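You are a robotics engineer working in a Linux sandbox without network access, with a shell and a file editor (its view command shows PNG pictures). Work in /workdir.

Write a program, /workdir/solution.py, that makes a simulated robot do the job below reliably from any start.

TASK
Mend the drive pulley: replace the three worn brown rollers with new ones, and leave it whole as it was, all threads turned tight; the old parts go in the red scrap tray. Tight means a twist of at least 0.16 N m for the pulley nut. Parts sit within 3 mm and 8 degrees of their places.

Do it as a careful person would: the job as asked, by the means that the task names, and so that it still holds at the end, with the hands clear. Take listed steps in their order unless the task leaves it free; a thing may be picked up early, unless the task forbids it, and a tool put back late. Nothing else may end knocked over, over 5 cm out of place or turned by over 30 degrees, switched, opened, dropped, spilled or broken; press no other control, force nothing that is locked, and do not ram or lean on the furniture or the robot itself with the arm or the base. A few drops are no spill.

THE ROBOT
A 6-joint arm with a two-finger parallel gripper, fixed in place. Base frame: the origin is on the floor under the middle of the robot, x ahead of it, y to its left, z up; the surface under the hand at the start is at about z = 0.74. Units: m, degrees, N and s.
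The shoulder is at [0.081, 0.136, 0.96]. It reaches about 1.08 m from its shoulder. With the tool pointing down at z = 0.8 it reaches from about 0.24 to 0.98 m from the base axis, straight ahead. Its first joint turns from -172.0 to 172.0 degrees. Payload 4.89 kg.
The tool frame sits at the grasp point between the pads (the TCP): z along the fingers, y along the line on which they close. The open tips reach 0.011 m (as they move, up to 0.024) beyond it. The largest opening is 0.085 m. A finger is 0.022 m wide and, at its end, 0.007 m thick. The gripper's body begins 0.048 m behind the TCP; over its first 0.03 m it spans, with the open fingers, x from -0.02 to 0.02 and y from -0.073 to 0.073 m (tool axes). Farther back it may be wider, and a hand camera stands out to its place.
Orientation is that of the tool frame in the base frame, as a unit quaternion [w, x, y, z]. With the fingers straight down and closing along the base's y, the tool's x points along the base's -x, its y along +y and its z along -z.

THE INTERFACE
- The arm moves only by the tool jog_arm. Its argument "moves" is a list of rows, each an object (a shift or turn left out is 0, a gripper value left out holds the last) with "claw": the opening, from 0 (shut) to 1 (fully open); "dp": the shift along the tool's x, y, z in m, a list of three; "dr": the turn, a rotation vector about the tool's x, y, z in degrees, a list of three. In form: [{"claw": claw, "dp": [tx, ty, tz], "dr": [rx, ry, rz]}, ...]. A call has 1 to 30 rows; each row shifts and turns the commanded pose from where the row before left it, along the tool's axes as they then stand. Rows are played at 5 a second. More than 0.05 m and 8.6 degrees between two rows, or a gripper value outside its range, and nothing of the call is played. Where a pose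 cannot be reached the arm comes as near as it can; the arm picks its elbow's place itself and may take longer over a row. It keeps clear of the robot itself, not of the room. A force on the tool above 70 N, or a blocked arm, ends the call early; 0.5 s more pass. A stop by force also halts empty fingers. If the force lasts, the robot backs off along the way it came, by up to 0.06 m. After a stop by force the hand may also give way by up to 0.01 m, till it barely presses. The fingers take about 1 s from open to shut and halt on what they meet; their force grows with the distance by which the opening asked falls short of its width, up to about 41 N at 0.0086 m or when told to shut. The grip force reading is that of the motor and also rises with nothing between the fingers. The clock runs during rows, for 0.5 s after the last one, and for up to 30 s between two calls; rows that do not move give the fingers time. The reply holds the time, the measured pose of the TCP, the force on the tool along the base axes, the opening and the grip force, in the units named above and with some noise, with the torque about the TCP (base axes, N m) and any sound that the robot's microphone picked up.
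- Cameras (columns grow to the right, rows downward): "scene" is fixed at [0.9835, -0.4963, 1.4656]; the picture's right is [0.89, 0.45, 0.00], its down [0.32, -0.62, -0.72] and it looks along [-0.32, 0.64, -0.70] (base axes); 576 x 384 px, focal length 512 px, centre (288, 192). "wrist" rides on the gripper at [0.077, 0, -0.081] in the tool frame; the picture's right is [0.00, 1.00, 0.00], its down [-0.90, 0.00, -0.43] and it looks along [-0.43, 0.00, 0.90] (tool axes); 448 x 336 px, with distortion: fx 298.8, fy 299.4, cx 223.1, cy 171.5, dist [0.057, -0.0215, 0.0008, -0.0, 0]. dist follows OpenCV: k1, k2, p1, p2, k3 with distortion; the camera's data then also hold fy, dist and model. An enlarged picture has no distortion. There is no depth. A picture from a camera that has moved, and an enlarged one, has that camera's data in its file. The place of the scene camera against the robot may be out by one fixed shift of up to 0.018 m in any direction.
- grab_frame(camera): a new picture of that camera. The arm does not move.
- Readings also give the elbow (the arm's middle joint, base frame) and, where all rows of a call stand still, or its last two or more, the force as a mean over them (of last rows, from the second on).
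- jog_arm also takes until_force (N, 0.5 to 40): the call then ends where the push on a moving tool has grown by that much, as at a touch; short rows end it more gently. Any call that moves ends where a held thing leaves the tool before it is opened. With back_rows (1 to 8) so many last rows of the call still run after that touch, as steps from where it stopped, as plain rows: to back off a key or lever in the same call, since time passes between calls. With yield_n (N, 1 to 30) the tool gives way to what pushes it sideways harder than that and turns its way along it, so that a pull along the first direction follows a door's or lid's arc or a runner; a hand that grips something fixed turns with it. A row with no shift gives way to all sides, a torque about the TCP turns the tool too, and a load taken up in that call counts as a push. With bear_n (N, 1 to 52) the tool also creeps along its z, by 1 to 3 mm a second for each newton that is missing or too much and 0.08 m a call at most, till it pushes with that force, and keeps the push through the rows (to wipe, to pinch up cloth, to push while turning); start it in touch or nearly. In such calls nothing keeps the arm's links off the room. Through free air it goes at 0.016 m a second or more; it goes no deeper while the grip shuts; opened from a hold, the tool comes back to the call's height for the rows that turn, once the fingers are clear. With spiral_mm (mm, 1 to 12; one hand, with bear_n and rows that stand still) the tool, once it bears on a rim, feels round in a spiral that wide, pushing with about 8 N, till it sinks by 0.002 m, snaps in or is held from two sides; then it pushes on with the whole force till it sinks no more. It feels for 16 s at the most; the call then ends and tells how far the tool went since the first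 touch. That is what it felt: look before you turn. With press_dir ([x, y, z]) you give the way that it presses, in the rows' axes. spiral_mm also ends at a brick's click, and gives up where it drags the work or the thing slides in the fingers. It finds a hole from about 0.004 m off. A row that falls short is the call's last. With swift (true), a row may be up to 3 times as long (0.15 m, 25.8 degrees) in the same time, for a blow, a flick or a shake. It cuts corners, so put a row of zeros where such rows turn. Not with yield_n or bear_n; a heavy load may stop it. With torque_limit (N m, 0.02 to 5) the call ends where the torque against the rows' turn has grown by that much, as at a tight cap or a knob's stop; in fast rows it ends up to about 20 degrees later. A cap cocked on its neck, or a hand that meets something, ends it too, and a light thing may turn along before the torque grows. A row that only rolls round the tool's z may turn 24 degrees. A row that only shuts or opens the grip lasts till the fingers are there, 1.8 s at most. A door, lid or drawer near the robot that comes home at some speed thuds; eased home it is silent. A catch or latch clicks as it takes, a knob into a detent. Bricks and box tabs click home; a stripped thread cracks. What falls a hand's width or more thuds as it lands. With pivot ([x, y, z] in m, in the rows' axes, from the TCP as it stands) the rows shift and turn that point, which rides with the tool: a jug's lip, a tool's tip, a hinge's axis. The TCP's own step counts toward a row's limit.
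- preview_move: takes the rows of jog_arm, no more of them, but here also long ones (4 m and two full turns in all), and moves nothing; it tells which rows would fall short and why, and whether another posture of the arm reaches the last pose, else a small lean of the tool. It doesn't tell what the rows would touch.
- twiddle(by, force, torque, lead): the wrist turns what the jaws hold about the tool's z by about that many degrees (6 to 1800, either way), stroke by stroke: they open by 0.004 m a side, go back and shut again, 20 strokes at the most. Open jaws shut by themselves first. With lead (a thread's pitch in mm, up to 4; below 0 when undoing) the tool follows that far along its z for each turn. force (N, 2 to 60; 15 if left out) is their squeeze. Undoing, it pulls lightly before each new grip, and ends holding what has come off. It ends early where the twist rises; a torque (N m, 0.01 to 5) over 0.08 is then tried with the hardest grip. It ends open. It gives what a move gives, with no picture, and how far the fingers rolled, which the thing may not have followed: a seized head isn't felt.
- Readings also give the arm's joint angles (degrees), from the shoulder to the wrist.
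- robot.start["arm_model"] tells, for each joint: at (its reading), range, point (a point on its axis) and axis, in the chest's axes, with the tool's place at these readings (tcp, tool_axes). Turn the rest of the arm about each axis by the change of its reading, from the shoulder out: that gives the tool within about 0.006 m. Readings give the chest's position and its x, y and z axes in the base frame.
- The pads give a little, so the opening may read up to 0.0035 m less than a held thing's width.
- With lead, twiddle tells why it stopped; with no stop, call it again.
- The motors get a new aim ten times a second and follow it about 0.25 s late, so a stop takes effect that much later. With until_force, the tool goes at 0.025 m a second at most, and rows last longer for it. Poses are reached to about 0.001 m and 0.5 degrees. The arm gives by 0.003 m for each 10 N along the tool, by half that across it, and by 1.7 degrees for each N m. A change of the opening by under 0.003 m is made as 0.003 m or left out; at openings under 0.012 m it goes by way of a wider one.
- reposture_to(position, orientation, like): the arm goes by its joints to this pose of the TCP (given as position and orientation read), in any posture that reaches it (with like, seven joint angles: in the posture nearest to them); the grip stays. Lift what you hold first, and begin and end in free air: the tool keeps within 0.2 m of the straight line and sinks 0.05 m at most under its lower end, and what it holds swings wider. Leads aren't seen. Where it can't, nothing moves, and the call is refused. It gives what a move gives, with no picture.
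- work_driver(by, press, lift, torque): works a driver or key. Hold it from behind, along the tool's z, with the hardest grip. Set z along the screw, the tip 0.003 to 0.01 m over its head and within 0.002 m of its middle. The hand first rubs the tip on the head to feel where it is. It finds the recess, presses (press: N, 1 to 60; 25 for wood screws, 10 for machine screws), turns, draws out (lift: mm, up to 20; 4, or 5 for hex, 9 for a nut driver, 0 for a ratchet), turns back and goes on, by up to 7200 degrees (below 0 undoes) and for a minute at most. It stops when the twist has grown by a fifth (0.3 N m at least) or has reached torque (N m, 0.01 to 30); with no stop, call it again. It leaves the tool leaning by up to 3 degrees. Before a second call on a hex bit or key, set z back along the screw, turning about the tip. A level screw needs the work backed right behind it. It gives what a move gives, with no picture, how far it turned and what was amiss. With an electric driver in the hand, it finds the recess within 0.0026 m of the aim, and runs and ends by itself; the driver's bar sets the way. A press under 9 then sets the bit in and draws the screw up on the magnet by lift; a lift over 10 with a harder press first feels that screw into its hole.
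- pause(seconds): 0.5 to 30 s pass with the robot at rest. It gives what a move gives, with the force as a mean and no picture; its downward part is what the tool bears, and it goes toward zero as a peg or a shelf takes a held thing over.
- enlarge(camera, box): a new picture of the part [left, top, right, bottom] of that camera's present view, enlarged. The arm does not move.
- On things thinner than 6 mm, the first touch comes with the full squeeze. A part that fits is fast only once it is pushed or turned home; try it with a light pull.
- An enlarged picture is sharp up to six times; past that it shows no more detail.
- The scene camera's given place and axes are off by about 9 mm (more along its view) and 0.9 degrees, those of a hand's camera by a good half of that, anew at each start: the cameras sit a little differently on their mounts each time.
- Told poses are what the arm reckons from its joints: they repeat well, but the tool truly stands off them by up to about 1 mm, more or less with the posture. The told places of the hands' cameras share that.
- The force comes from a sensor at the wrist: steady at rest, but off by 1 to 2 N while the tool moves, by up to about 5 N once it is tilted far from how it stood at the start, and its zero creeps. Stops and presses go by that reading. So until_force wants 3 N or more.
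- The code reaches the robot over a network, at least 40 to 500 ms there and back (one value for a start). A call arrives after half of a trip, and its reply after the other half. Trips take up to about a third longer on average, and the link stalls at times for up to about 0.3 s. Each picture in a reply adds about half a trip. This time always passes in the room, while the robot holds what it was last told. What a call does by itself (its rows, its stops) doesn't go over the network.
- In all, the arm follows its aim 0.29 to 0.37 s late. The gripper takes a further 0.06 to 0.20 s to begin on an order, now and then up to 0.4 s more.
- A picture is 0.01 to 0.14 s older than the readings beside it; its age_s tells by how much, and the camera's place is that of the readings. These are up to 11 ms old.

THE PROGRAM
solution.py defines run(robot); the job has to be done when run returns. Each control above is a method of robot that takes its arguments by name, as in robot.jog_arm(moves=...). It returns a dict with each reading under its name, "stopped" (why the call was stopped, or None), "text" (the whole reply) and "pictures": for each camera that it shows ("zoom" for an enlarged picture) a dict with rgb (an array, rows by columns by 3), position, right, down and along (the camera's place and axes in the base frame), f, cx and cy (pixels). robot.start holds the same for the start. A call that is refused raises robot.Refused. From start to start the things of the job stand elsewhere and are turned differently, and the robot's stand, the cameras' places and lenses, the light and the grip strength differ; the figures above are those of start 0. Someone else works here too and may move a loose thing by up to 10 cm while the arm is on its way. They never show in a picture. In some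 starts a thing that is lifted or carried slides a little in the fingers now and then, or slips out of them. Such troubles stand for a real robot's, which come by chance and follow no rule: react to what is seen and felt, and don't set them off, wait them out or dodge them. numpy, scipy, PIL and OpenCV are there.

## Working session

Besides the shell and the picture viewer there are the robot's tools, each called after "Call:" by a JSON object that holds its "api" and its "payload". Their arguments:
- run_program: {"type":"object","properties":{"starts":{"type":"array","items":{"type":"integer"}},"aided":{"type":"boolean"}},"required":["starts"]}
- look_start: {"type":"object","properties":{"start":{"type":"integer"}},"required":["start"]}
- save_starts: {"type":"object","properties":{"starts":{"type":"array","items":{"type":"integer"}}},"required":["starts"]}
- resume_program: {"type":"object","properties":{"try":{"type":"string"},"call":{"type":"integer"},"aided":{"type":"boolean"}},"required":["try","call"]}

Start 0 reads:
time: 0.0
position: [0.5577, 0.058, 1.0454]
orientation: [0.0, 0.0, 1.0, 0.0]
force: [0.0, 0.0, 0.0]
torque: [0.0, 0.0, 0.0]
gripper_width: 0.0851
gripper_force: 0.1
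joint angles: [-8.9, 0.4, 0.0, 104.0, 104.5, 90.0, -8.9]
elbow: [0.0642, 0.0058, 1.3851]
chest position: [-0.0, 0.0001, 0.9598]
chest axes: [[1.0, 0.0, 0.0], [0.0, 1.0, 0.0], [0.0, 0.0, 1.0]]
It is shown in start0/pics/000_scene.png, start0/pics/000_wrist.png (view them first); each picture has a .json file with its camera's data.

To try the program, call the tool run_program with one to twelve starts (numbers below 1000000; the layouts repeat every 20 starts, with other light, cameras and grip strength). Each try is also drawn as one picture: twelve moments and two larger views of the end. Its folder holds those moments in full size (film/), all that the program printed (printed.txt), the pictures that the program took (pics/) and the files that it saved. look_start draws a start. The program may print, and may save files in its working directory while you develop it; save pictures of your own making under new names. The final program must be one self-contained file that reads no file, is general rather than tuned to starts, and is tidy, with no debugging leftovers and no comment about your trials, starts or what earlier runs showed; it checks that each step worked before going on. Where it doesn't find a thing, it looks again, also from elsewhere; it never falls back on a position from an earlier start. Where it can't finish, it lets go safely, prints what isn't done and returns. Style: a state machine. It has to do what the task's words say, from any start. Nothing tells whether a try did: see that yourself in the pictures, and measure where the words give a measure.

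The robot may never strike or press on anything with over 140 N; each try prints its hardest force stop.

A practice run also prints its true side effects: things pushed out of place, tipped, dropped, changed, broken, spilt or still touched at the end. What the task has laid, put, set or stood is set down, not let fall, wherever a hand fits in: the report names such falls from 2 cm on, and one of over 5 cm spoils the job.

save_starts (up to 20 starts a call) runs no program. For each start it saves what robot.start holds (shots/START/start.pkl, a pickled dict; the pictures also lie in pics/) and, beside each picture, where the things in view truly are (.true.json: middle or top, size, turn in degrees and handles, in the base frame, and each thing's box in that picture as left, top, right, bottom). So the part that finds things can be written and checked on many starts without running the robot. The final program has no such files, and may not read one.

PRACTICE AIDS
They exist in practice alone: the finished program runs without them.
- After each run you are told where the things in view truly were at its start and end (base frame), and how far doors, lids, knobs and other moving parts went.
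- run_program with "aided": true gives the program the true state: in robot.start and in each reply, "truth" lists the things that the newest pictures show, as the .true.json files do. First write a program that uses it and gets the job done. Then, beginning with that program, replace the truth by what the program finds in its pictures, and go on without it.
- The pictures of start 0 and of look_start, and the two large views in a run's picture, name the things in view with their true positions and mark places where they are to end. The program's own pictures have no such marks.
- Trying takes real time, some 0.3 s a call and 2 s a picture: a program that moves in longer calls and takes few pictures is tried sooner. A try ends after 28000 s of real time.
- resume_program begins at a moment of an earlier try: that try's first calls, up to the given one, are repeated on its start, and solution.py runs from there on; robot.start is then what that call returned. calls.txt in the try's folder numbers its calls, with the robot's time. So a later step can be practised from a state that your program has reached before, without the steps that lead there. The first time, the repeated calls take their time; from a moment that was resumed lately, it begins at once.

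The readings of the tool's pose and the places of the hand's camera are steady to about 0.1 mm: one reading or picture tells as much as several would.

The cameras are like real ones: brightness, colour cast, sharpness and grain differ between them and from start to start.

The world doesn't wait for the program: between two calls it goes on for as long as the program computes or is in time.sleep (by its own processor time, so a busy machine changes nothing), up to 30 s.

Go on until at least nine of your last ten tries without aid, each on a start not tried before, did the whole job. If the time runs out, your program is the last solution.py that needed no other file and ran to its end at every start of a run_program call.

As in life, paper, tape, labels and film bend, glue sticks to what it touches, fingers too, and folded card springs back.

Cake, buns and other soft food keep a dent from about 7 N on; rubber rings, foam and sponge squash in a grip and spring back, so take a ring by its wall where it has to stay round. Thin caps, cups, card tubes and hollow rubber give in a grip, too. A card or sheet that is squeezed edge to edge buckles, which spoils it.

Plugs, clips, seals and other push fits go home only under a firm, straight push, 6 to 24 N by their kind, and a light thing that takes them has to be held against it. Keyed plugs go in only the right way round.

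```bash
cd /workdir; ls -laR . | head -50; cat start0/pics/*.json; nproc; free -g; python3 -c "import sys, numpy, scipy, cv2, PIL; print(sys.version, numpy.__version__, scipy.__version__, cv2.__version__, PIL.__version__)"
```

```text
.:
total 16
drwxr-xr-x  4 agent agent 4096 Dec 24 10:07 .
drwxr-xr-x 22 root  root  4096 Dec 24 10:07 ..
drwxr-xr-x  2 agent agent 4096 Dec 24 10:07 pics
drwxr-xr-x  3 agent agent 4096 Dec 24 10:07 start0

./pics:
total 8
drwxr-xr-x 2 agent agent 4096 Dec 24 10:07 .
drwxr-xr-x 4 agent agent 4096 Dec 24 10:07 ..

./start0:
total 12
drwxr-xr-x 3 agent agent 4096 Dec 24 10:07 .
drwxr-xr-x 4 agent agent 4096 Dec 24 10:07 ..
drwxr-xr-x 2 agent agent 4096 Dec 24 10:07 pics

./start0/pics:
total 652
drwxr-xr-x 2 agent agent   4096 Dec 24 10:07 .
drwxr-xr-x 3 agent agent   4096 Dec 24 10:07 ..
-rw-r--r-- 1 agent agent    197 Jan  1  1970 000_scene.json
-rw-r--r-- 1 agent agent 422686 Jan  1  1970 000_scene.png
-rw-r--r-- 1 agent agent    268 Jan  1  1970 000_wrist.json
-rw-r--r-- 1 agent agent 222510 Jan  1  1970 000_wrist.png
{"position": [0.9835, -0.4963, 1.4656], "right": [0.8922, 0.4517, 0.0], "down": [0.315, -0.6221, -0.7168], "along": [-0.3238, 0.6395, -0.6972], "f": 511.9, "cx": 288.0, "cy": 192.0, "age_s": 0.103}{"position": [0.481, 0.0591, 1.127], "right": [0.0009, 1.0, -0.0005], "down": [0.903, -0.0005, 0.4298], "along": [0.4298, -0.0008, -0.903], "f": 298.8, "cx": 223.1, "cy": 171.5, "fy": 299.4, "dist": [0.057, -0.0215, 0.0008, -0.0, 0], "model": "radial", "age_s": 0.095}2
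               total        used        free      shared  buff/cache   available
Mem:               3           0           3           0           0           3
Swap:              0           0           0
3.13.15 (main, Aug  5 2026, 12:25:43) [GCC 15.3.0] 2.3.5 1.16.1 4.12.0 12.3.0
```

View /workdir/start0/pics/000_scene.png

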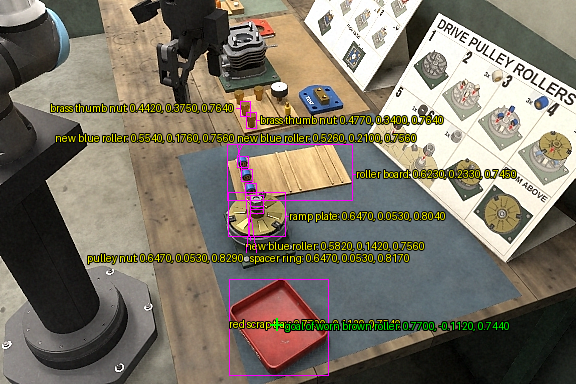

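View /workdir/start0/pics/000_wrist.png

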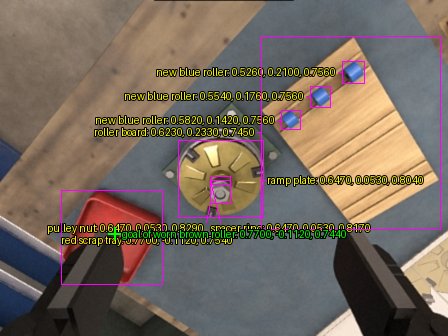

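Call:
{"api": "save_starts", "payload": {"starts": [0,1,2,3,4,5,6,7,8,9,10,11,12,13,14,15,16,17,18,19]}}

```text
shots/0: start.pkl, pics/000_scene.true.json, pics/000_wrist.true.json
shots/1: start.pkl, pics/000_scene.true.json, pics/000_wrist.true.json
shots/2: start.pkl, pics/000_scene.true.json, pics/000_wrist.true.json
shots/3: start.pkl, pics/000_scene.true.json, pics/000_wrist.true.json
shots/4: start.pkl, pics/000_scene.true.json, pics/000_wrist.true.json
shots/5: start.pkl, pics/000_scene.true.json, pics/000_wrist.true.json
shots/6: start.pkl, pics/000_scene.true.json, pics/000_wrist.true.json
shots/7: start.pkl, pics/000_scene.true.json, pics/000_wrist.true.json
shots/8: start.pkl, pics/000_scene.true.json, pics/000_wrist.true.json
shots/9: start.pkl, pics/000_scene.true.json, pics/000_wrist.true.json
shots/10: start.pkl, pics/000_scene.true.json, pics/000_wrist.true.json
shots/11: start.pkl, pics/000_scene.true.json, pics/000_wrist.true.json
shots/12: start.pkl, pics/000_scene.true.json, pics/000_wrist.true.json
shots/13: start.pkl, pics/000_scene.true.json, pics/000_wrist.true.json
shots/14: start.pkl, pics/000_scene.true.json, pics/000_wrist.true.json
shots/15: start.pkl, pics/000_scene.true.json, pics/000_wrist.true.json
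shots/16: start.pkl, pics/000_scene.true.json, pics/000_wrist.true.json
shots/17: start.pkl, pics/000_scene.true.json, pics/000_wrist.true.json
shots/18: start.pkl, pics/000_scene.true.json, pics/000_wrist.true.json
shots/19: start.pkl, pics/000_scene.true.json, pics/000_wrist.true.json
```

```bash
cd /workdir; ls -R shots/0; cat shots/0/pics/000_scene.true.json; echo; cat shots/0/pics/000_wrist.true.json; python3 -c "
import pickle
s=pickle.load(open('shots/0/start.pkl','rb'))
for k,v in s.items():
    if k=='pictures':
        for c,p in v.items():
            print(c,{a:(b if a!='rgb' else b.shape) for a,b in p.items()})
    else: print(k,v)
"
```

```text
shots/0:
pics
start.pkl

shots/0/pics:
000_scene.json
000_scene.png
000_scene.true.json
000_wrist.json
000_wrist.png
000_wrist.true.json
{"time_s": 0.0, "things": [{"name": "new blue roller", "centre": [0.526, 0.21, 0.756], "size": [0.02, 0.02, 0.015], "yaw": -140.0, "tilt": 90, "foot_top_z": [0.746, 0.766], "box": [237, 156, 248, 167]}, {"name": "new blue roller", "centre": [0.554, 0.176, 0.756], "size": [0.02, 0.02, 0.015], "yaw": -140.0, "tilt": 90, "foot_top_z": [0.746, 0.766], "box": [241, 169, 252, 181]}, {"name": "new blue roller", "centre": [0.582, 0.142, 0.756], "size": [0.02, 0.02, 0.015], "yaw": -140.0, "tilt": 90, "foot_top_z": [0.746, 0.766], "box": [245, 183, 256, 195]}, {"name": "ramp plate", "centre": [0.647, 0.053, 0.804], "size": [0.103, 0.103, 0.014], "yaw": -45.0, "tilt": 0, "foot_top_z": [0.796, 0.811], "box": [228, 192, 285, 236]}, {"name": "spacer ring", "centre": [0.647, 0.053, 0.817], "size": [0.022, 0.022, 0.012], "yaw": -45.0, "tilt": 0, "foot_top_z": [0.811, 0.823], "box": [250, 206, 263, 213]}, {"name": "pulley nut", "centre": [0.647, 0.053, 0.829], "size": [0.024, 0.024, 0.013], "yaw":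 -45.0, "tilt": 0, "foot_top_z": [0.823, 0.836], "box": [250, 195, 263, 209]}, {"name": "red scrap tray", "top": [0.77, -0.112, 0.744], "size": [0.12, 0.1], "yaw": -29.0}, {"name": "roller board", "centre": [0.623, 0.233, 0.745], "size": [0.132, 0.24, 0.01], "yaw": -50.0, "tilt": 0, "foot_top_z": [0.74, 0.75], "box": [227, 144, 352, 200]}, {"name": "brass thumb nut", "centre": [0.477, 0.34, 0.764], "size": [0.024, 0.024, 0.032], "yaw": -45.0, "tilt": 0, "foot_top_z": [0.748, 0.78], "box": [246, 112, 256, 128]}, {"name": "red scrap tray", "centre": [0.77, -0.112, 0.754], "size": [0.13, 0.11, 0.028], "yaw": -29.0, "tilt": 0, "foot_top_z": [0.74, 0.768], "box": [229, 279, 328, 375]}, {"name": "brass thumb nut", "centre": [0.442, 0.375, 0.764], "size": [0.024, 0.024, 0.032], "yaw": -45.0, "tilt": 0, "foot_top_z": [0.748, 0.78], "box": [240, 101, 250, 116]}]}
{"time_s": 0.0, "things": [{"name": "new blue roller", "centre": [0.526, 0.21, 0.756], "size": [0.02, 0.02, 0.015], "yaw": -140.0, "tilt": 90, "foot_top_z": [0.746, 0.766], "box": [342, 61, 364, 83]}, {"name": "new blue roller", "centre": [0.554, 0.176, 0.756], "size": [0.02, 0.02, 0.015], "yaw": -140.0, "tilt": 90, "foot_top_z": [0.746, 0.766], "box": [310, 86, 330, 107]}, {"name": "new blue roller", "centre": [0.582, 0.142, 0.756], "size": [0.02, 0.02, 0.015], "yaw": -140.0, "tilt": 90, "foot_top_z": [0.746, 0.766], "box": [281, 110, 300, 129]}, {"name": "ramp plate", "centre": [0.647, 0.053, 0.804], "size": [0.103, 0.103, 0.014], "yaw": -45.0, "tilt": 0, "foot_top_z": [0.796, 0.811], "box": [178, 140, 263, 217]}, {"name": "spacer ring", "centre": [0.647, 0.053, 0.817], "size": [0.022, 0.022, 0.012], "yaw": -45.0, "tilt": 0, "foot_top_z": [0.811, 0.823], "box": [211, 176, 230, 184]}, {"name": "pulley nut", "centre": [0.647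, 0.053, 0.829], "size": [0.024, 0.024, 0.013], "yaw": -45.0, "tilt": 0, "foot_top_z": [0.823, 0.836], "box": [210, 180, 230, 203]}, {"name": "red scrap tray", "top": [0.77, -0.112, 0.744], "size": [0.12, 0.1], "yaw": -29.0}, {"name": "roller board", "centre": [0.623, 0.233, 0.745], "size": [0.132, 0.24, 0.01], "yaw": -50.0, "tilt": 0, "foot_top_z": [0.74, 0.75], "box": [261, 36, 440, 229]}, {"name": "brass thumb nut", "centre": [0.477, 0.34, 0.764], "size": [0.024, 0.024, 0.032], "yaw": -45.0, "tilt": 0, "foot_top_z": [0.748, 0.78]}, {"name": "red scrap tray", "centre": [0.77, -0.112, 0.754], "size": [0.13, 0.11, 0.028], "yaw": -29.0, "tilt": 0, "foot_top_z": [0.74, 0.768], "box": [61, 190, 162, 284]}, {"name": "brass thumb nut", "centre": [0.442, 0.375, 0.764], "size": [0.024, 0.024, 0.032], "yaw": -45.0, "tilt": 0, "foot_top_z": [0.748, 0.78]}]}stopped None
text time: 0.0
position: [0.5577, 0.058, 1.0454]
orientation: [0.0, 0.0, 1.0, 0.0]
force: [0.0, 0.0, 0.0]
torque: [0.0, 0.0, 0.0]
gripper_width: 0.0851
gripper_force: 0.1
joint angles: [-8.9, 0.4, 0.0, 104.0, 104.5, 90.0, -8.9]
elbow: [0.0642, 0.0058, 1.3851]
chest position: [-0.0, 0.0001, 0.9598]
chest axes: [[1.0, 0.0, 0.0], [0.0, 1.0, 0.0], [0.0, 0.0, 1.0]]
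time 0.0
position [0.5577, 0.058, 1.0454]
orientation [0.0, 0.0, 1.0, 0.0]
force [0.0, 0.0, 0.0]
torque [0.0, 0.0, 0.0]
gripper_width 0.0851
gripper_force 0.1
joint angles [-8.9, 0.4, 0.0, 104.0, 104.5, 90.0, -8.9]
elbow [0.0642, 0.0058, 1.3851]
chest position [-0.0, 0.0001, 0.9598]
chest axes [[1.0, 0.0, 0.0], [0.0, 1.0, 0.0], [0.0, 0.0, 1.0]]
scene {'position': array([ 0.9835, -0.4963,  1.4656]), 'right': array([0.8922, 0.4517, 0.    ]), 'down': array([ 0.315 , -0.6221, -0.7168]), 'along': array([-0.3238,  0.6395, -0.6972]), 'f': 511.9, 'cx': 288.0, 'cy': 192.0, 'age_s': 0.103, 'rgb': (384, 576, 3)}
wrist {'position': array([0.481 , 0.0591, 1.127 ]), 'right': array([ 9.e-04,  1.e+00, -5.e-04]), 'down': array([ 9.030e-01, -5.000e-04,  4.298e-01]), 'along': array([ 4.298e-01, -8.000e-04, -9.030e-01]), 'f': 298.8, 'cx': 223.1, 'cy': 171.5, 'fy': 299.4, 'dist': array([ 0.057 , -0.0215,  0.0008, -0.    ,  0.    ]), 'model': 'radial', 'age_s': 0.095, 'rgb': (336, 448, 3)}
arm_model {'at': [-8.87, 0.43, 0.0, 104.0, 104.47, 89.99, -8.85], 'range': [[-170.0, 170.0], [-95.0, 112.0], [0.0, 0.0], [2.0, 164.0], [-66.0, 273.0], [-170.0, 170.0], [-175.0, 175.0]], 'point': [[0.06, 0.0, 0.0], [0.0813, 0.1363, 0.0], [0.0813, 0.1363, 0.0], [0.0642, 0.0064, 0.425], [0.4393, -0.0521, 0.3273], [0.4589, 0.0734, 0.3273], [0.5578, 0.0579, 0.2274]], 'axis': [[0.0, 0.0, 1.0], [0.1542, 0.988, 0.0], [0.0, 0.0, 0.0], [0.1542, 0.988, 0.0], [-0.1542, -0.988, 0.0], [-0.988, 0.1542, -0.0007], [0.0008, 0.0001, -1.0]], 'slides': [False, False, False, False, False, False, False], 'tcp': [0.5579, 0.058, 0.0854], 'tool_axes': [[-1.0, 0.0004, -0.0008], [0.0004, 1.0, 0.0001], [0.0008, 0.0001, -1.0]]}
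```

```bash
cd /workdir; python3 -c "
import pickle,json,cv2,numpy as np
ims=[];ims2=[]
for i in range(20):
    s=pickle.load(open(f'shots/{i}/start.pkl','rb'))
    t=json.load(open(f'shots/{i}/pics/000_scene.true.json'))
    print(i,s['position'],s['orientation'],s['joint angles'],s['chest position'], s['pictures']['scene']['position'])
    for th in t['things']:
        if 'centre' in th: print('    ',th['name'],th['centre'],th['size'],th['yaw'],th['tilt'])
    ims.append(s['pictures']['scene']['rgb']);ims2.append(s['pictures']['wrist']['rgb'])
def tile(ims,c):
    return np.vstack([np.hstack(ims[i:i+c]) for i in range(0,len(ims),c)])
cv2.imwrite('pics/scenes_a.png',tile(ims[:9],3)[...,::-1])
cv2.imwrite('pics/scenes_b.png',tile(ims[9:18],3)[...,::-1])
cv2.imwrite('pics/wrists.png',tile(ims2,4)[...,::-1])
"
```

```text
0 [0.5577, 0.058, 1.0454] [0.0, 0.0, 1.0, 0.0] [-8.9, 0.4, 0.0, 104.0, 104.5, 90.0, -8.9] [-0.0, 0.0001, 0.9598] [ 0.9835 -0.4963  1.4656]
     new blue roller [0.526, 0.21, 0.756] [0.02, 0.02, 0.015] -140.0 90
     new blue roller [0.554, 0.176, 0.756] [0.02, 0.02, 0.015] -140.0 90
     new blue roller [0.582, 0.142, 0.756] [0.02, 0.02, 0.015] -140.0 90
     ramp plate [0.647, 0.053, 0.804] [0.103, 0.103, 0.014] -45.0 0
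     spacer ring [0.647, 0.053, 0.817] [0.022, 0.022, 0.012] -45.0 0
     pulley nut [0.647, 0.053, 0.829] [0.024, 0.024, 0.013] -45.0 0
     roller board [0.623, 0.233, 0.745] [0.132, 0.24, 0.01] -50.0 0
     brass thumb nut [0.477, 0.34, 0.764] [0.024, 0.024, 0.032] -45.0 0
     red scrap tray [0.77, -0.112, 0.754] [0.13, 0.11, 0.028] -29.0 0
     brass thumb nut [0.442, 0.375, 0.764] [0.024, 0.024, 0.032] -45.0 0
1 [0.5006, -0.1552, 1.0657] [0.0, 0.0, 1.0, 0.0] [-36.1, -5.0, 0.0, 106.2, 101.2, 90.0, -36.1] [-0.0002, 0.0, 0.96] [ 0.3749 -0.9778  1.4549]
     new blue roller [0.752, -0.333, 0.756] [0.02, 0.02, 0.015] 180.0 90
     new blue roller [0.751, -0.377, 0.756] [0.02, 0.02, 0.015] 180.0 90
     new blue roller [0.751, -0.421, 0.756] [0.02, 0.02, 0.015] 180.0 90
     ramp plate [0.645, -0.52, 0.804] [0.103, 0.103, 0.014] -90.0 0
     spacer ring [0.645, -0.52, 0.817] [0.022, 0.022, 0.012] -90.0 0
     pulley nut [0.645, -0.52, 0.829] [0.024, 0.024, 0.013] -90.0 0
     brass thumb nut [0.728, -0.147, 0.764] [0.024, 0.024, 0.032] -90.0 0
     brass thumb nut [0.728, -0.197, 0.764] [0.024, 0.024, 0.032] -90.0 0
     brass thumb nut [0.728, -0.097, 0.764] [0.024, 0.024, 0.032] -90.0 0
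     brass thumb nut [0.778, -0.097, 0.764] [0.024, 0.024, 0.032] -90.0 0
     nut board [0.773, -0.146, 0.748] [0.142, 0.136, 0.017] -90.0 0
     pressure gauge [0.821, -0.13, 0.77] [0.042, 0.042, 0.05] -90.0 0
     yellow air inlet [0.821, -0.19, 0.766] [0.014, 0.014, 0.043] -90.0 0
2 [0.5336, -0.2544, 1.0829] [0.0, 0.0, 1.0, -0.001] [-42.7, 4.4, 0.0, 94.2, 98.7, 90.0, -42.7] [-0.0, 0.0001, 0.96] [ 0.3296 -1.0923  1.4685]
     new blue roller [0.557, -0.354, 0.756] [0.02, 0.02, 0.015] -176.0 90
     new blue roller [0.56, -0.398, 0.756] [0.02, 0.02, 0.015] -176.0 90
     new blue roller [0.563, -0.442, 0.756] [0.02, 0.02, 0.015] -176.0 90
     ramp plate [0.545, -0.57, 0.804] [0.103, 0.103, 0.014] -90.0 0
     spacer ring [0.545, -0.57, 0.817] [0.022, 0.022, 0.012] -90.0 0
     pulley nut [0.545, -0.57, 0.829] [0.024, 0.024, 0.013] -90.0 0
     brass thumb nut [0.628, -0.247, 0.764] [0.024, 0.024, 0.032] -90.0 0
     brass thumb nut [0.628, -0.197, 0.764] [0.024, 0.024, 0.032] -90.0 0
     brass thumb nut [0.628, -0.147, 0.764] [0.024, 0.024, 0.032] -90.0 0
     pressure gauge [0.721, -0.18, 0.77] [0.042, 0.042, 0.05] -90.0 0
     brass thumb nut [0.678, -0.147, 0.764] [0.024, 0.024, 0.032] -90.0 0
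     yellow air inlet [0.721, -0.24, 0.766] [0.014, 0.014, 0.043] -90.0 0
     nut board [0.673, -0.196, 0.748] [0.142, 0.136, 0.017] -90.0 0
     roller board [0.649, -0.391, 0.745] [0.132, 0.24, 0.01] -86.0 0
     blue test plate [0.823, -0.193, 0.754] [0.108, 0.087, 0.028] -90.0 0
3 [0.5034, -0.3175, 1.027] [-0.001, -0.001, 1.0, 0.0] [-49.8, 7.2, 0.0, 99.5, 106.6, 90.0, -49.9] [0.0001, 0.0001, 0.96] [ 0.3652 -1.2193  1.0898]
     new blue roller [0.591, -0.255, 0.756] [0.02, 0.02, 0.015] -180.0 90
     new blue roller [0.591, -0.299, 0.756] [0.02, 0.02, 0.015] -180.0 90
     new blue roller [0.591, -0.343, 0.756] [0.02, 0.02, 0.015] -180.0 90
     white roller [0.468, -0.436, 0.786] [0.02, 0.02, 0.015] -150.0 90
     ramp plate [0.495, -0.42, 0.804] [0.103, 0.103, 0.014] -90.0 0
     spacer ring [0.495, -0.42, 0.817] [0.022, 0.022, 0.012] -90.0 0
     pulley nut [0.495, -0.42, 0.829] [0.024, 0.024, 0.013] -90.0 0
     worn brown roller [0.495, -0.451, 0.786] [0.02, 0.02, 0.015] -90.0 90
     roller board [0.68, -0.299, 0.745] [0.132, 0.24, 0.01] -90.0 0
     brass thumb nut [0.578, -0.097, 0.764] [0.024, 0.024, 0.032] -90.0 0
     red scrap tray [0.541, -0.565, 0.754] [0.13, 0.11, 0.028] -74.0 0
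     brass thumb nut [0.578, -0.047, 0.764] [0.024, 0.024, 0.032] -90.0 0
     yellow air inlet [0.671, -0.09, 0.766] [0.014, 0.014, 0.043] -90.0 0
     nut board [0.623, -0.046, 0.748] [0.142, 0.136, 0.017] -90.0 0
     pressure gauge [0.671, -0.03, 0.77] [0.042, 0.042, 0.05] -90.0 0
4 [0.5514, -0.1013, 1.1119] [0.0, 0.0, 1.0, 0.0] [-27.2, -1.0, 0.0, 95.5, 94.6, 90.0, -27.2] [-0.0, 0.0001, 0.96] [0.3844 0.28   1.2801]
     new blue roller [0.708, -0.349, 0.756] [0.02, 0.02, 0.015] 149.0 90
     new blue roller [0.685, -0.386, 0.756] [0.02, 0.02, 0.015] 149.0 90
     new blue roller [0.662, -0.424, 0.756] [0.02, 0.02, 0.015] 149.0 90
     white roller [0.645, -0.539, 0.786] [0.02, 0.02, 0.015] 90.0 90
     ramp plate [0.645, -0.57, 0.804] [0.103, 0.103, 0.014] -90.0 0
     spacer ring [0.645, -0.57, 0.817] [0.022, 0.022, 0.012] -90.0 0
     pulley nut [0.645, -0.57, 0.829] [0.024, 0.024, 0.013] -90.0 0
     brass thumb nut [0.728, -0.147, 0.764] [0.024, 0.024, 0.032] -90.0 0
     brass thumb nut [0.728, -0.197, 0.764] [0.024, 0.024, 0.032] -90.0 0
     brass thumb nut [0.728, -0.247, 0.764] [0.024, 0.024, 0.032] -90.0 0
     brass thumb nut [0.778, -0.147, 0.764] [0.024, 0.024, 0.032] -90.0 0
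     pressure gauge [0.821, -0.18, 0.77] [0.042, 0.042, 0.05] -90.0 0
     nut board [0.773, -0.196, 0.748] [0.142, 0.136, 0.017] -90.0 0
5 [0.5041, -0.3894, 1.0218] [0.0, 0.0, 1.0, 0.0] [-54.4, 13.5, 0.0, 92.8, 106.3, 90.0, -54.4] [-0.0001, -0.0002, 0.9601] [0.3392 0.1424 1.5265]
     new blue roller [0.568, -0.173, 0.756] [0.02, 0.02, 0.015] 163.0 90
     new blue roller [0.555, -0.216, 0.756] [0.02, 0.02, 0.015] 163.0 90
     new blue roller [0.542, -0.258, 0.756] [0.02, 0.02, 0.015] 163.0 90
     ramp plate [0.545, -0.37, 0.804] [0.103, 0.103, 0.014] -90.0 0
     spacer ring [0.545, -0.37, 0.817] [0.022, 0.022, 0.012] -90.0 0
     pulley nut [0.545, -0.37, 0.829] [0.024, 0.024, 0.013] -90.0 0
     red scrap tray [0.478, -0.52, 0.754] [0.13, 0.11, 0.028] -54.0 0
     roller board [0.641, -0.242, 0.745] [0.132, 0.24, 0.01] -107.0 0
6 [0.5961, -0.1459, 1.0954] [0.0, -0.001, 1.0, 0.0] [-29.2, 6.7, 0.0, 89.8, 96.5, 90.0, -29.2] [0.0, -0.0001, 0.9599] [ 0.555  -1.135   1.4454]
     new blue roller [0.753, -0.405, 0.756] [0.02, 0.02, 0.015] -170.0 90
     new blue roller [0.76, -0.448, 0.756] [0.02, 0.02, 0.015] -170.0 90
     new blue roller [0.768, -0.491, 0.756] [0.02, 0.02, 0.015] -170.0 90
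     ramp plate [0.645, -0.52, 0.804] [0.103, 0.103, 0.014] -90.0 0
     spacer ring [0.645, -0.52, 0.817] [0.022, 0.022, 0.012] -90.0 0
     pulley nut [0.645, -0.52, 0.829] [0.024, 0.024, 0.013] -90.0 0
     brass thumb nut [0.728, -0.147, 0.764] [0.024, 0.024, 0.032] -90.0 0
     brass thumb nut [0.728, -0.097, 0.764] [0.024, 0.024, 0.032] -90.0 0
     brass thumb nut [0.728, -0.197, 0.764] [0.024, 0.024, 0.032] -90.0 0
     brass thumb nut [0.778, -0.097, 0.764] [0.024, 0.024, 0.032] -90.0 0
     pressure gauge [0.821, -0.13, 0.77] [0.042, 0.042, 0.05] -90.0 0
     nut board [0.773, -0.146, 0.748] [0.142, 0.136, 0.017] -90.0 0
     yellow air inlet [0.821, -0.19, 0.766] [0.014, 0.014, 0.043] -90.0 0
     red scrap tray [0.594, -0.358, 0.754] [0.13, 0.11, 0.028] -59.0 0
7 [0.545, -0.2433, 1.0466] [0.0, 0.0, 1.0, -0.001] [-40.9, 6.1, 0.0, 97.8, 104.0, 90.0, -40.9] [0.0001, 0.0001, 0.9599] [ 0.1122 -0.9357  1.4551]
     new blue roller [0.539, -0.279, 0.756] [0.02, 0.02, 0.015] 176.0 90
     new blue roller [0.536, -0.323, 0.756] [0.02, 0.02, 0.015] 176.0 90
     new blue roller [0.534, -0.367, 0.756] [0.02, 0.02, 0.015] 176.0 90
     ramp plate [0.545, -0.52, 0.804] [0.103, 0.103, 0.014] -90.0 0
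     spacer ring [0.545, -0.52, 0.817] [0.022, 0.022, 0.012] -90.0 0
     pulley nut [0.545, -0.52, 0.829] [0.024, 0.024, 0.013] -90.0 0
     brass thumb nut [0.628, -0.197, 0.764] [0.024, 0.024, 0.032] -90.0 0
     brass thumb nut [0.628, -0.147, 0.764] [0.024, 0.024, 0.032] -90.0 0
     brass thumb nut [0.628, -0.097, 0.764] [0.024, 0.024, 0.032] -90.0 0
     roller board [0.626, -0.329, 0.745] [0.132, 0.24, 0.01] -94.0 0
     yellow air inlet [0.721, -0.19, 0.766] [0.014, 0.014, 0.043] -90.0 0
     pressure gauge [0.721, -0.13, 0.77] [0.042, 0.042, 0.05] -90.0 0
     brass thumb nut [0.678, -0.097, 0.764] [0.024, 0.024, 0.032] -90.0 0
     nut board [0.673, -0.146, 0.748] [0.142, 0.136, 0.017] -90.0 0
     blue test plate [0.823, -0.143, 0.754] [0.108, 0.087, 0.028] -90.0 0
8 [0.144, -0.4843, 1.022] [0.0, 0.0, 1.0, 0.0] [-96.1, 0.0, 0.0, 108.0, 108.0, 90.0, -96.1] [0.0, 0.0001, 0.96] [ 0.1553 -1.1007  1.4773]
     new blue roller [0.525, -0.357, 0.756] [0.02, 0.02, 0.015] 150.0 90
     new blue roller [0.503, -0.395, 0.756] [0.02, 0.02, 0.015] 150.0 90
     new blue roller [0.481, -0.433, 0.756] [0.02, 0.02, 0.015] 150.0 90
     white roller [0.468, -0.585, 0.786] [0.02, 0.02, 0.015] -150.0 90
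     ramp plate [0.495, -0.57, 0.804] [0.103, 0.103, 0.014] -90.0 0
     spacer ring [0.495, -0.57, 0.817] [0.022, 0.022, 0.012] -90.0 0
     pulley nut [0.495, -0.57, 0.829] [0.024, 0.024, 0.013] -90.0 0
     worn brown roller [0.468, -0.554, 0.786] [0.02, 0.02, 0.015] 150.0 90
9 [0.3514, -0.3235, 1.085] [0.0, -0.002, 1.0, 0.0] [-65.9, -10.0, 0.0, 107.6, 97.5, 90.0, -66.0] [0.0, 0.0, 0.96] [ 0.5794 -1.0935  1.4591]
     new blue roller [0.786, -0.233, 0.756] [0.02, 0.02, 0.015] 152.0 90
     new blue roller [0.765, -0.272, 0.756] [0.02, 0.02, 0.015] 152.0 90
     new blue roller [0.745, -0.311, 0.756] [0.02, 0.02, 0.015] 152.0 90
     ramp plate [0.645, -0.47, 0.804] [0.103, 0.103, 0.014] -90.0 0
     spacer ring [0.645, -0.47, 0.817] [0.022, 0.022, 0.012] -90.0 0
     pulley nut [0.645, -0.47, 0.829] [0.024, 0.024, 0.013] -90.0 0
10 [0.4133, -0.3779, 1.1118] [0.0, -0.001, 1.0, 0.0] [-62.0, 1.2, 0.0, 93.3, 94.6, 90.0, -62.1] [0.0, 0.0001, 0.96] [ 0.3745 -0.9015  1.505 ]
     new blue roller [0.56, -0.125, 0.756] [0.02, 0.02, 0.015] 172.0 90
     new blue roller [0.553, -0.169, 0.756] [0.02, 0.02, 0.015] 172.0 90
     new blue roller [0.547, -0.213, 0.756] [0.02, 0.02, 0.015] 172.0 90
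     ramp plate [0.545, -0.37, 0.804] [0.103, 0.103, 0.014] -90.0 0
     spacer ring [0.545, -0.37, 0.817] [0.022, 0.022, 0.012] -90.0 0
     pulley nut [0.545, -0.37, 0.829] [0.024, 0.024, 0.013] -90.0 0
     red scrap tray [0.564, -0.528, 0.754] [0.13, 0.11, 0.028] -71.0 0
11 [0.5551, -0.071, 1.08] [0.0, 0.0, 1.0, 0.0] [-23.8, -0.7, 0.0, 99.9, 99.2, 90.0, -23.8] [0.0, 0.0002, 0.96] [ 0.3168 -1.0979  1.3889]
     new blue roller [0.535, -0.268, 0.756] [0.02, 0.02, 0.015] -175.0 90
     new blue roller [0.539, -0.312, 0.756] [0.02, 0.02, 0.015] -175.0 90
     new blue roller [0.543, -0.355, 0.756] [0.02, 0.02, 0.015] -175.0 90
     ramp plate [0.545, -0.47, 0.804] [0.103, 0.103, 0.014] -90.0 0
     spacer ring [0.545, -0.47, 0.817] [0.022, 0.022, 0.012] -90.0 0
     pulley nut [0.545, -0.47, 0.829] [0.024, 0.024, 0.013] -90.0 0
     brass thumb nut [0.628, -0.047, 0.764] [0.024, 0.024, 0.032] -90.0 0
     brass thumb nut [0.628, -0.097, 0.764] [0.024, 0.024, 0.032] -90.0 0
     brass thumb nut [0.628, -0.147, 0.764] [0.024, 0.024, 0.032] -90.0 0
     brass thumb nut [0.678, -0.047, 0.764] [0.024, 0.024, 0.032] -90.0 0
     pressure gauge [0.721, -0.08, 0.77] [0.042, 0.042, 0.05] -90.0 0
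     nut board [0.673, -0.096, 0.748] [0.142, 0.136, 0.017] -90.0 0
     yellow air inlet [0.721, -0.14, 0.766] [0.014, 0.014, 0.043] -90.0 0
     roller board [0.628, -0.303, 0.745] [0.132, 0.24, 0.01] -85.0 0
     blue test plate [0.823, -0.093, 0.754] [0.108, 0.087, 0.028] -90.0 0
12 [0.4494, 0.352, 1.0623] [-0.001, 0.0, 1.0, 0.0] [27.3, 3.3, 0.0, 98.5, 101.7, 90.0, 27.3] [-0.0001, -0.0002, 0.9599] [ 0.6487 -0.5194  1.3752]
     new blue roller [0.629, 0.225, 0.756] [0.02, 0.02, 0.015] -115.0 90
     new blue roller [0.669, 0.206, 0.756] [0.02, 0.02, 0.015] -115.0 90
     new blue roller [0.709, 0.188, 0.756] [0.02, 0.02, 0.015] -115.0 90
     white roller [0.66, 0.11, 0.786] [0.02, 0.02, 0.015] 135.0 90
     ramp plate [0.682, 0.088, 0.804] [0.103, 0.103, 0.014] -45.0 0
     spacer ring [0.682, 0.088, 0.817] [0.022, 0.022, 0.012] -45.0 0
     pulley nut [0.682, 0.088, 0.829] [0.024, 0.024, 0.013] -45.0 0
     brass thumb nut [0.477, 0.411, 0.764] [0.024, 0.024, 0.032] -45.0 0
     brass thumb nut [0.513, 0.375, 0.764] [0.024, 0.024, 0.032] -45.0 0
     brass thumb nut [0.442, 0.446, 0.764] [0.024, 0.024, 0.032] -45.0 0
     pressure gauge [0.531, 0.489, 0.77] [0.042, 0.042, 0.05] -45.0 0
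     brass thumb nut [0.477, 0.482, 0.764] [0.024, 0.024, 0.032] -45.0 0
     yellow air inlet [0.573, 0.446, 0.766] [0.014, 0.014, 0.043] -45.0 0
     nut board [0.508, 0.443, 0.748] [0.142, 0.136, 0.017] -45.0 0
     blue test plate [0.612, 0.551, 0.754] [0.108, 0.087, 0.028] -45.0 0
13 [0.4059, -0.3294, 1.0331] [0.0, 0.0, 1.0, 0.0] [-59.9, -2.4, 0.0, 108.7, 106.2, 90.0, -59.9] [-0.0001, -0.0001, 0.96] [0.3333 0.3092 1.6999]
     new blue roller [0.673, -0.225, 0.756] [0.02, 0.02, 0.015] 179.0 90
     new blue roller [0.672, -0.269, 0.756] [0.02, 0.02, 0.015] 179.0 90
     new blue roller [0.671, -0.313, 0.756] [0.02, 0.02, 0.015] 179.0 90
     ramp plate [0.695, -0.42, 0.804] [0.103, 0.103, 0.014] -90.0 0
     spacer ring [0.695, -0.42, 0.817] [0.022, 0.022, 0.012] -90.0 0
     pulley nut [0.695, -0.42, 0.829] [0.024, 0.024, 0.013] -90.0 0
     worn brown roller [0.668, -0.404, 0.786] [0.02, 0.02, 0.015] 150.0 90
14 [0.0944, -0.5085, 1.0526] [0.0, 0.0, 1.0, 0.0] [-101.4, 1.4, 0.0, 101.9, 103.4, 90.0, -101.4] [0.0, 0.0002, 0.9597] [0.455  0.3387 1.3899]
     new blue roller [0.565, -0.166, 0.756] [0.02, 0.02, 0.015] 175.0 90
     new blue roller [0.561, -0.21, 0.756] [0.02, 0.02, 0.015] 175.0 90
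     new blue roller [0.558, -0.254, 0.756] [0.02, 0.02, 0.015] 175.0 90
     white roller [0.518, -0.435, 0.786] [0.02, 0.02, 0.015] -150.0 90
     ramp plate [0.545, -0.42, 0.804] [0.103, 0.103, 0.014] -90.0 0
     spacer ring [0.545, -0.42, 0.817] [0.022, 0.022, 0.012] -90.0 0
     pulley nut [0.545, -0.42, 0.829] [0.024, 0.024, 0.013] -90.0 0
     worn brown roller [0.518, -0.404, 0.786] [0.02, 0.02, 0.015] 150.0 90
15 [0.5602, 0.0052, 1.0413] [0.0, 0.0, 1.0, 0.0] [-14.9, 0.5, 0.0, 104.5, 105.0, 90.0, -14.9] [0.0002, 0.0001, 0.96] [0.0927 0.3584 1.537 ]
     new blue roller [0.575, 0.29, 0.756] [0.02, 0.02, 0.015] -123.0 90
     new blue roller [0.612, 0.266, 0.756] [0.02, 0.02, 0.015] -123.0 90
     new blue roller [0.649, 0.243, 0.756] [0.02, 0.02, 0.015] -123.0 90
     ramp plate [0.753, 0.159, 0.804] [0.103, 0.103, 0.014] -45.0 0
     spacer ring [0.753, 0.159, 0.817] [0.022, 0.022, 0.012] -45.0 0
     pulley nut [0.753, 0.159, 0.829] [0.024, 0.024, 0.013] -45.0 0
     red scrap tray [0.695, 0.05, 0.754] [0.13, 0.11, 0.028] -36.0 0
16 [0.4096, -0.2305, 1.066] [0.001, -0.001, 1.0, 0.0] [-52.1, -12.2, 0.0, 112.1, 100.0, 89.9, -52.2] [-0.0, -0.0001, 0.9601] [0.606  0.3339 1.0534]
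     new blue roller [0.554, -0.337, 0.756] [0.02, 0.02, 0.015] -149.0 90
     new blue roller [0.577, -0.375, 0.756] [0.02, 0.02, 0.015] -149.0 90
     new blue roller [0.6, -0.412, 0.756] [0.02, 0.02, 0.015] -149.0 90
     white roller [0.495, -0.439, 0.786] [0.02, 0.02, 0.015] 90.0 90
     ramp plate [0.495, -0.47, 0.804] [0.103, 0.103, 0.014] -90.0 0
     spacer ring [0.495, -0.47, 0.817] [0.022, 0.022, 0.012] -90.0 0
     pulley nut [0.495, -0.47, 0.829] [0.024, 0.024, 0.013] -90.0 0
     worn brown roller [0.522, -0.454, 0.786] [0.02, 0.02, 0.015] 30.0 90
     worn brown roller [0.468, -0.454, 0.786] [0.02, 0.02, 0.015] 150.0 90
     brass thumb nut [0.578, -0.147, 0.764] [0.024, 0.024, 0.032] -90.0 0
     brass thumb nut [0.578, -0.097, 0.764] [0.024, 0.024, 0.032] -90.0 0
     brass thumb nut [0.578, -0.047, 0.764] [0.024, 0.024, 0.032] -90.0 0
     yellow air inlet [0.671, -0.14, 0.766] [0.014, 0.014, 0.043] -90.0 0
     nut board [0.623, -0.096, 0.748] [0.142, 0.136, 0.017] -90.0 0
     pressure gauge [0.671, -0.08, 0.77] [0.042, 0.042, 0.05] -90.0 0
17 [0.5602, 0.0125, 1.0361] [0.0, 0.0, 1.0, 0.0] [-14.1, 0.7, 0.0, 105.1, 105.8, 90.0, -14.1] [-0.0, -0.0001, 0.9601] [ 0.8508 -1.2186  1.0596]
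     new blue roller [0.781, -0.417, 0.756] [0.02, 0.02, 0.015] -176.0 90
     new blue roller [0.785, -0.461, 0.756] [0.02, 0.02, 0.015] -176.0 90
     new blue roller [0.788, -0.505, 0.756] [0.02, 0.02, 0.015] -176.0 90
     white roller [0.722, -0.536, 0.786] [0.02, 0.02, 0.015] -30.0 90
     white roller [0.668, -0.536, 0.786] [0.02, 0.02, 0.015] -150.0 90
     ramp plate [0.695, -0.52, 0.804] [0.103, 0.103, 0.014] -90.0 0
     spacer ring [0.695, -0.52, 0.817] [0.022, 0.022, 0.012] -90.0 0
     pulley nut [0.695, -0.52, 0.829] [0.024, 0.024, 0.013] -90.0 0
     worn brown roller [0.695, -0.551, 0.786] [0.02, 0.02, 0.015] -90.0 90
     brass thumb nut [0.778, -0.097, 0.764] [0.024, 0.024, 0.032] -90.0 0
     brass thumb nut [0.778, -0.147, 0.764] [0.024, 0.024, 0.032] -90.0 0
     brass thumb nut [0.828, -0.097, 0.764] [0.024, 0.024, 0.032] -90.0 0
     brass thumb nut [0.778, -0.197, 0.764] [0.024, 0.024, 0.032] -90.0 0
     pressure gauge [0.871, -0.13, 0.77] [0.042, 0.042, 0.05] -90.0 0
     nut board [0.823, -0.146, 0.748] [0.142, 0.136, 0.017] -90.0 0
18 [-0.252, -0.7337, 1.1267] [0.0, 0.0, 1.0, 0.0] [-122.7, 47.5, 0.0, 24.3, 71.9, 90.0, -122.7] [-0.0001, 0.0001, 0.9601] [0.2645 0.017  1.2291]
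     new blue roller [0.295, -0.629, 0.756] [0.02, 0.02, 0.015] 125.0 90
     new blue roller [0.259, -0.655, 0.756] [0.02, 0.02, 0.015] 125.0 90
     new blue roller [0.223, -0.68, 0.756] [0.02, 0.02, 0.015] 125.0 90
     white roller [0.146, -0.767, 0.786] [0.02, 0.02, 0.015] 45.0 90
     ramp plate [0.123, -0.788, 0.804] [0.103, 0.103, 0.014] -135.0 0
     spacer ring [0.124, -0.788, 0.817] [0.022, 0.022, 0.012] -135.0 0
     pulley nut [0.124, -0.788, 0.829] [0.024, 0.024, 0.013] -135.0 0
     worn brown roller [0.116, -0.759, 0.786] [0.02, 0.02, 0.015] 105.0 90
19 [0.615, 0.1171, 1.045] [0.0, 0.0, 1.0, 0.0] [-1.8, 9.5, 0.0, 94.1, 103.6, 90.0, -1.8] [0.0, -0.0001, 0.9598] [ 0.2369 -1.2207  1.5064]
     new blue roller [0.537, -0.166, 0.756] [0.02, 0.02, 0.015] 170.0 90
     new blue roller [0.53, -0.21, 0.756] [0.02, 0.02, 0.015] 170.0 90
     new blue roller [0.523, -0.253, 0.756] [0.02, 0.02, 0.015] 170.0 90
     ramp plate [0.545, -0.37, 0.804] [0.103, 0.103, 0.014] -90.0 0
     spacer ring [0.545, -0.37, 0.817] [0.022, 0.022, 0.012] -90.0 0
     pulley nut [0.545, -0.37, 0.829] [0.024, 0.024, 0.013] -90.0 0
     brass thumb nut [0.628, 0.053, 0.764] [0.024, 0.024, 0.032] -90.0 0
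     brass thumb nut [0.678, 0.053, 0.764] [0.024, 0.024, 0.032] -90.0 0
     pressure gauge [0.721, 0.02, 0.77] [0.042, 0.042, 0.05] -90.0 0
     brass thumb nut [0.628, 0.003, 0.764] [0.024, 0.024, 0.032] -90.0 0
     brass thumb nut [0.628, -0.047, 0.764] [0.024, 0.024, 0.032] -90.0 0
     nut board [0.673, 0.004, 0.748] [0.142, 0.136, 0.017] -90.0 0
     yellow air inlet [0.721, -0.04, 0.766] [0.014, 0.014, 0.043] -90.0 0
     small lapped valve [0.674, 0.385, 0.78] [0.021, 0.021, 0.068] -90.0 0
     blue test plate [0.822, 0.007, 0.754] [0.108, 0.087, 0.028] -90.0 0
```

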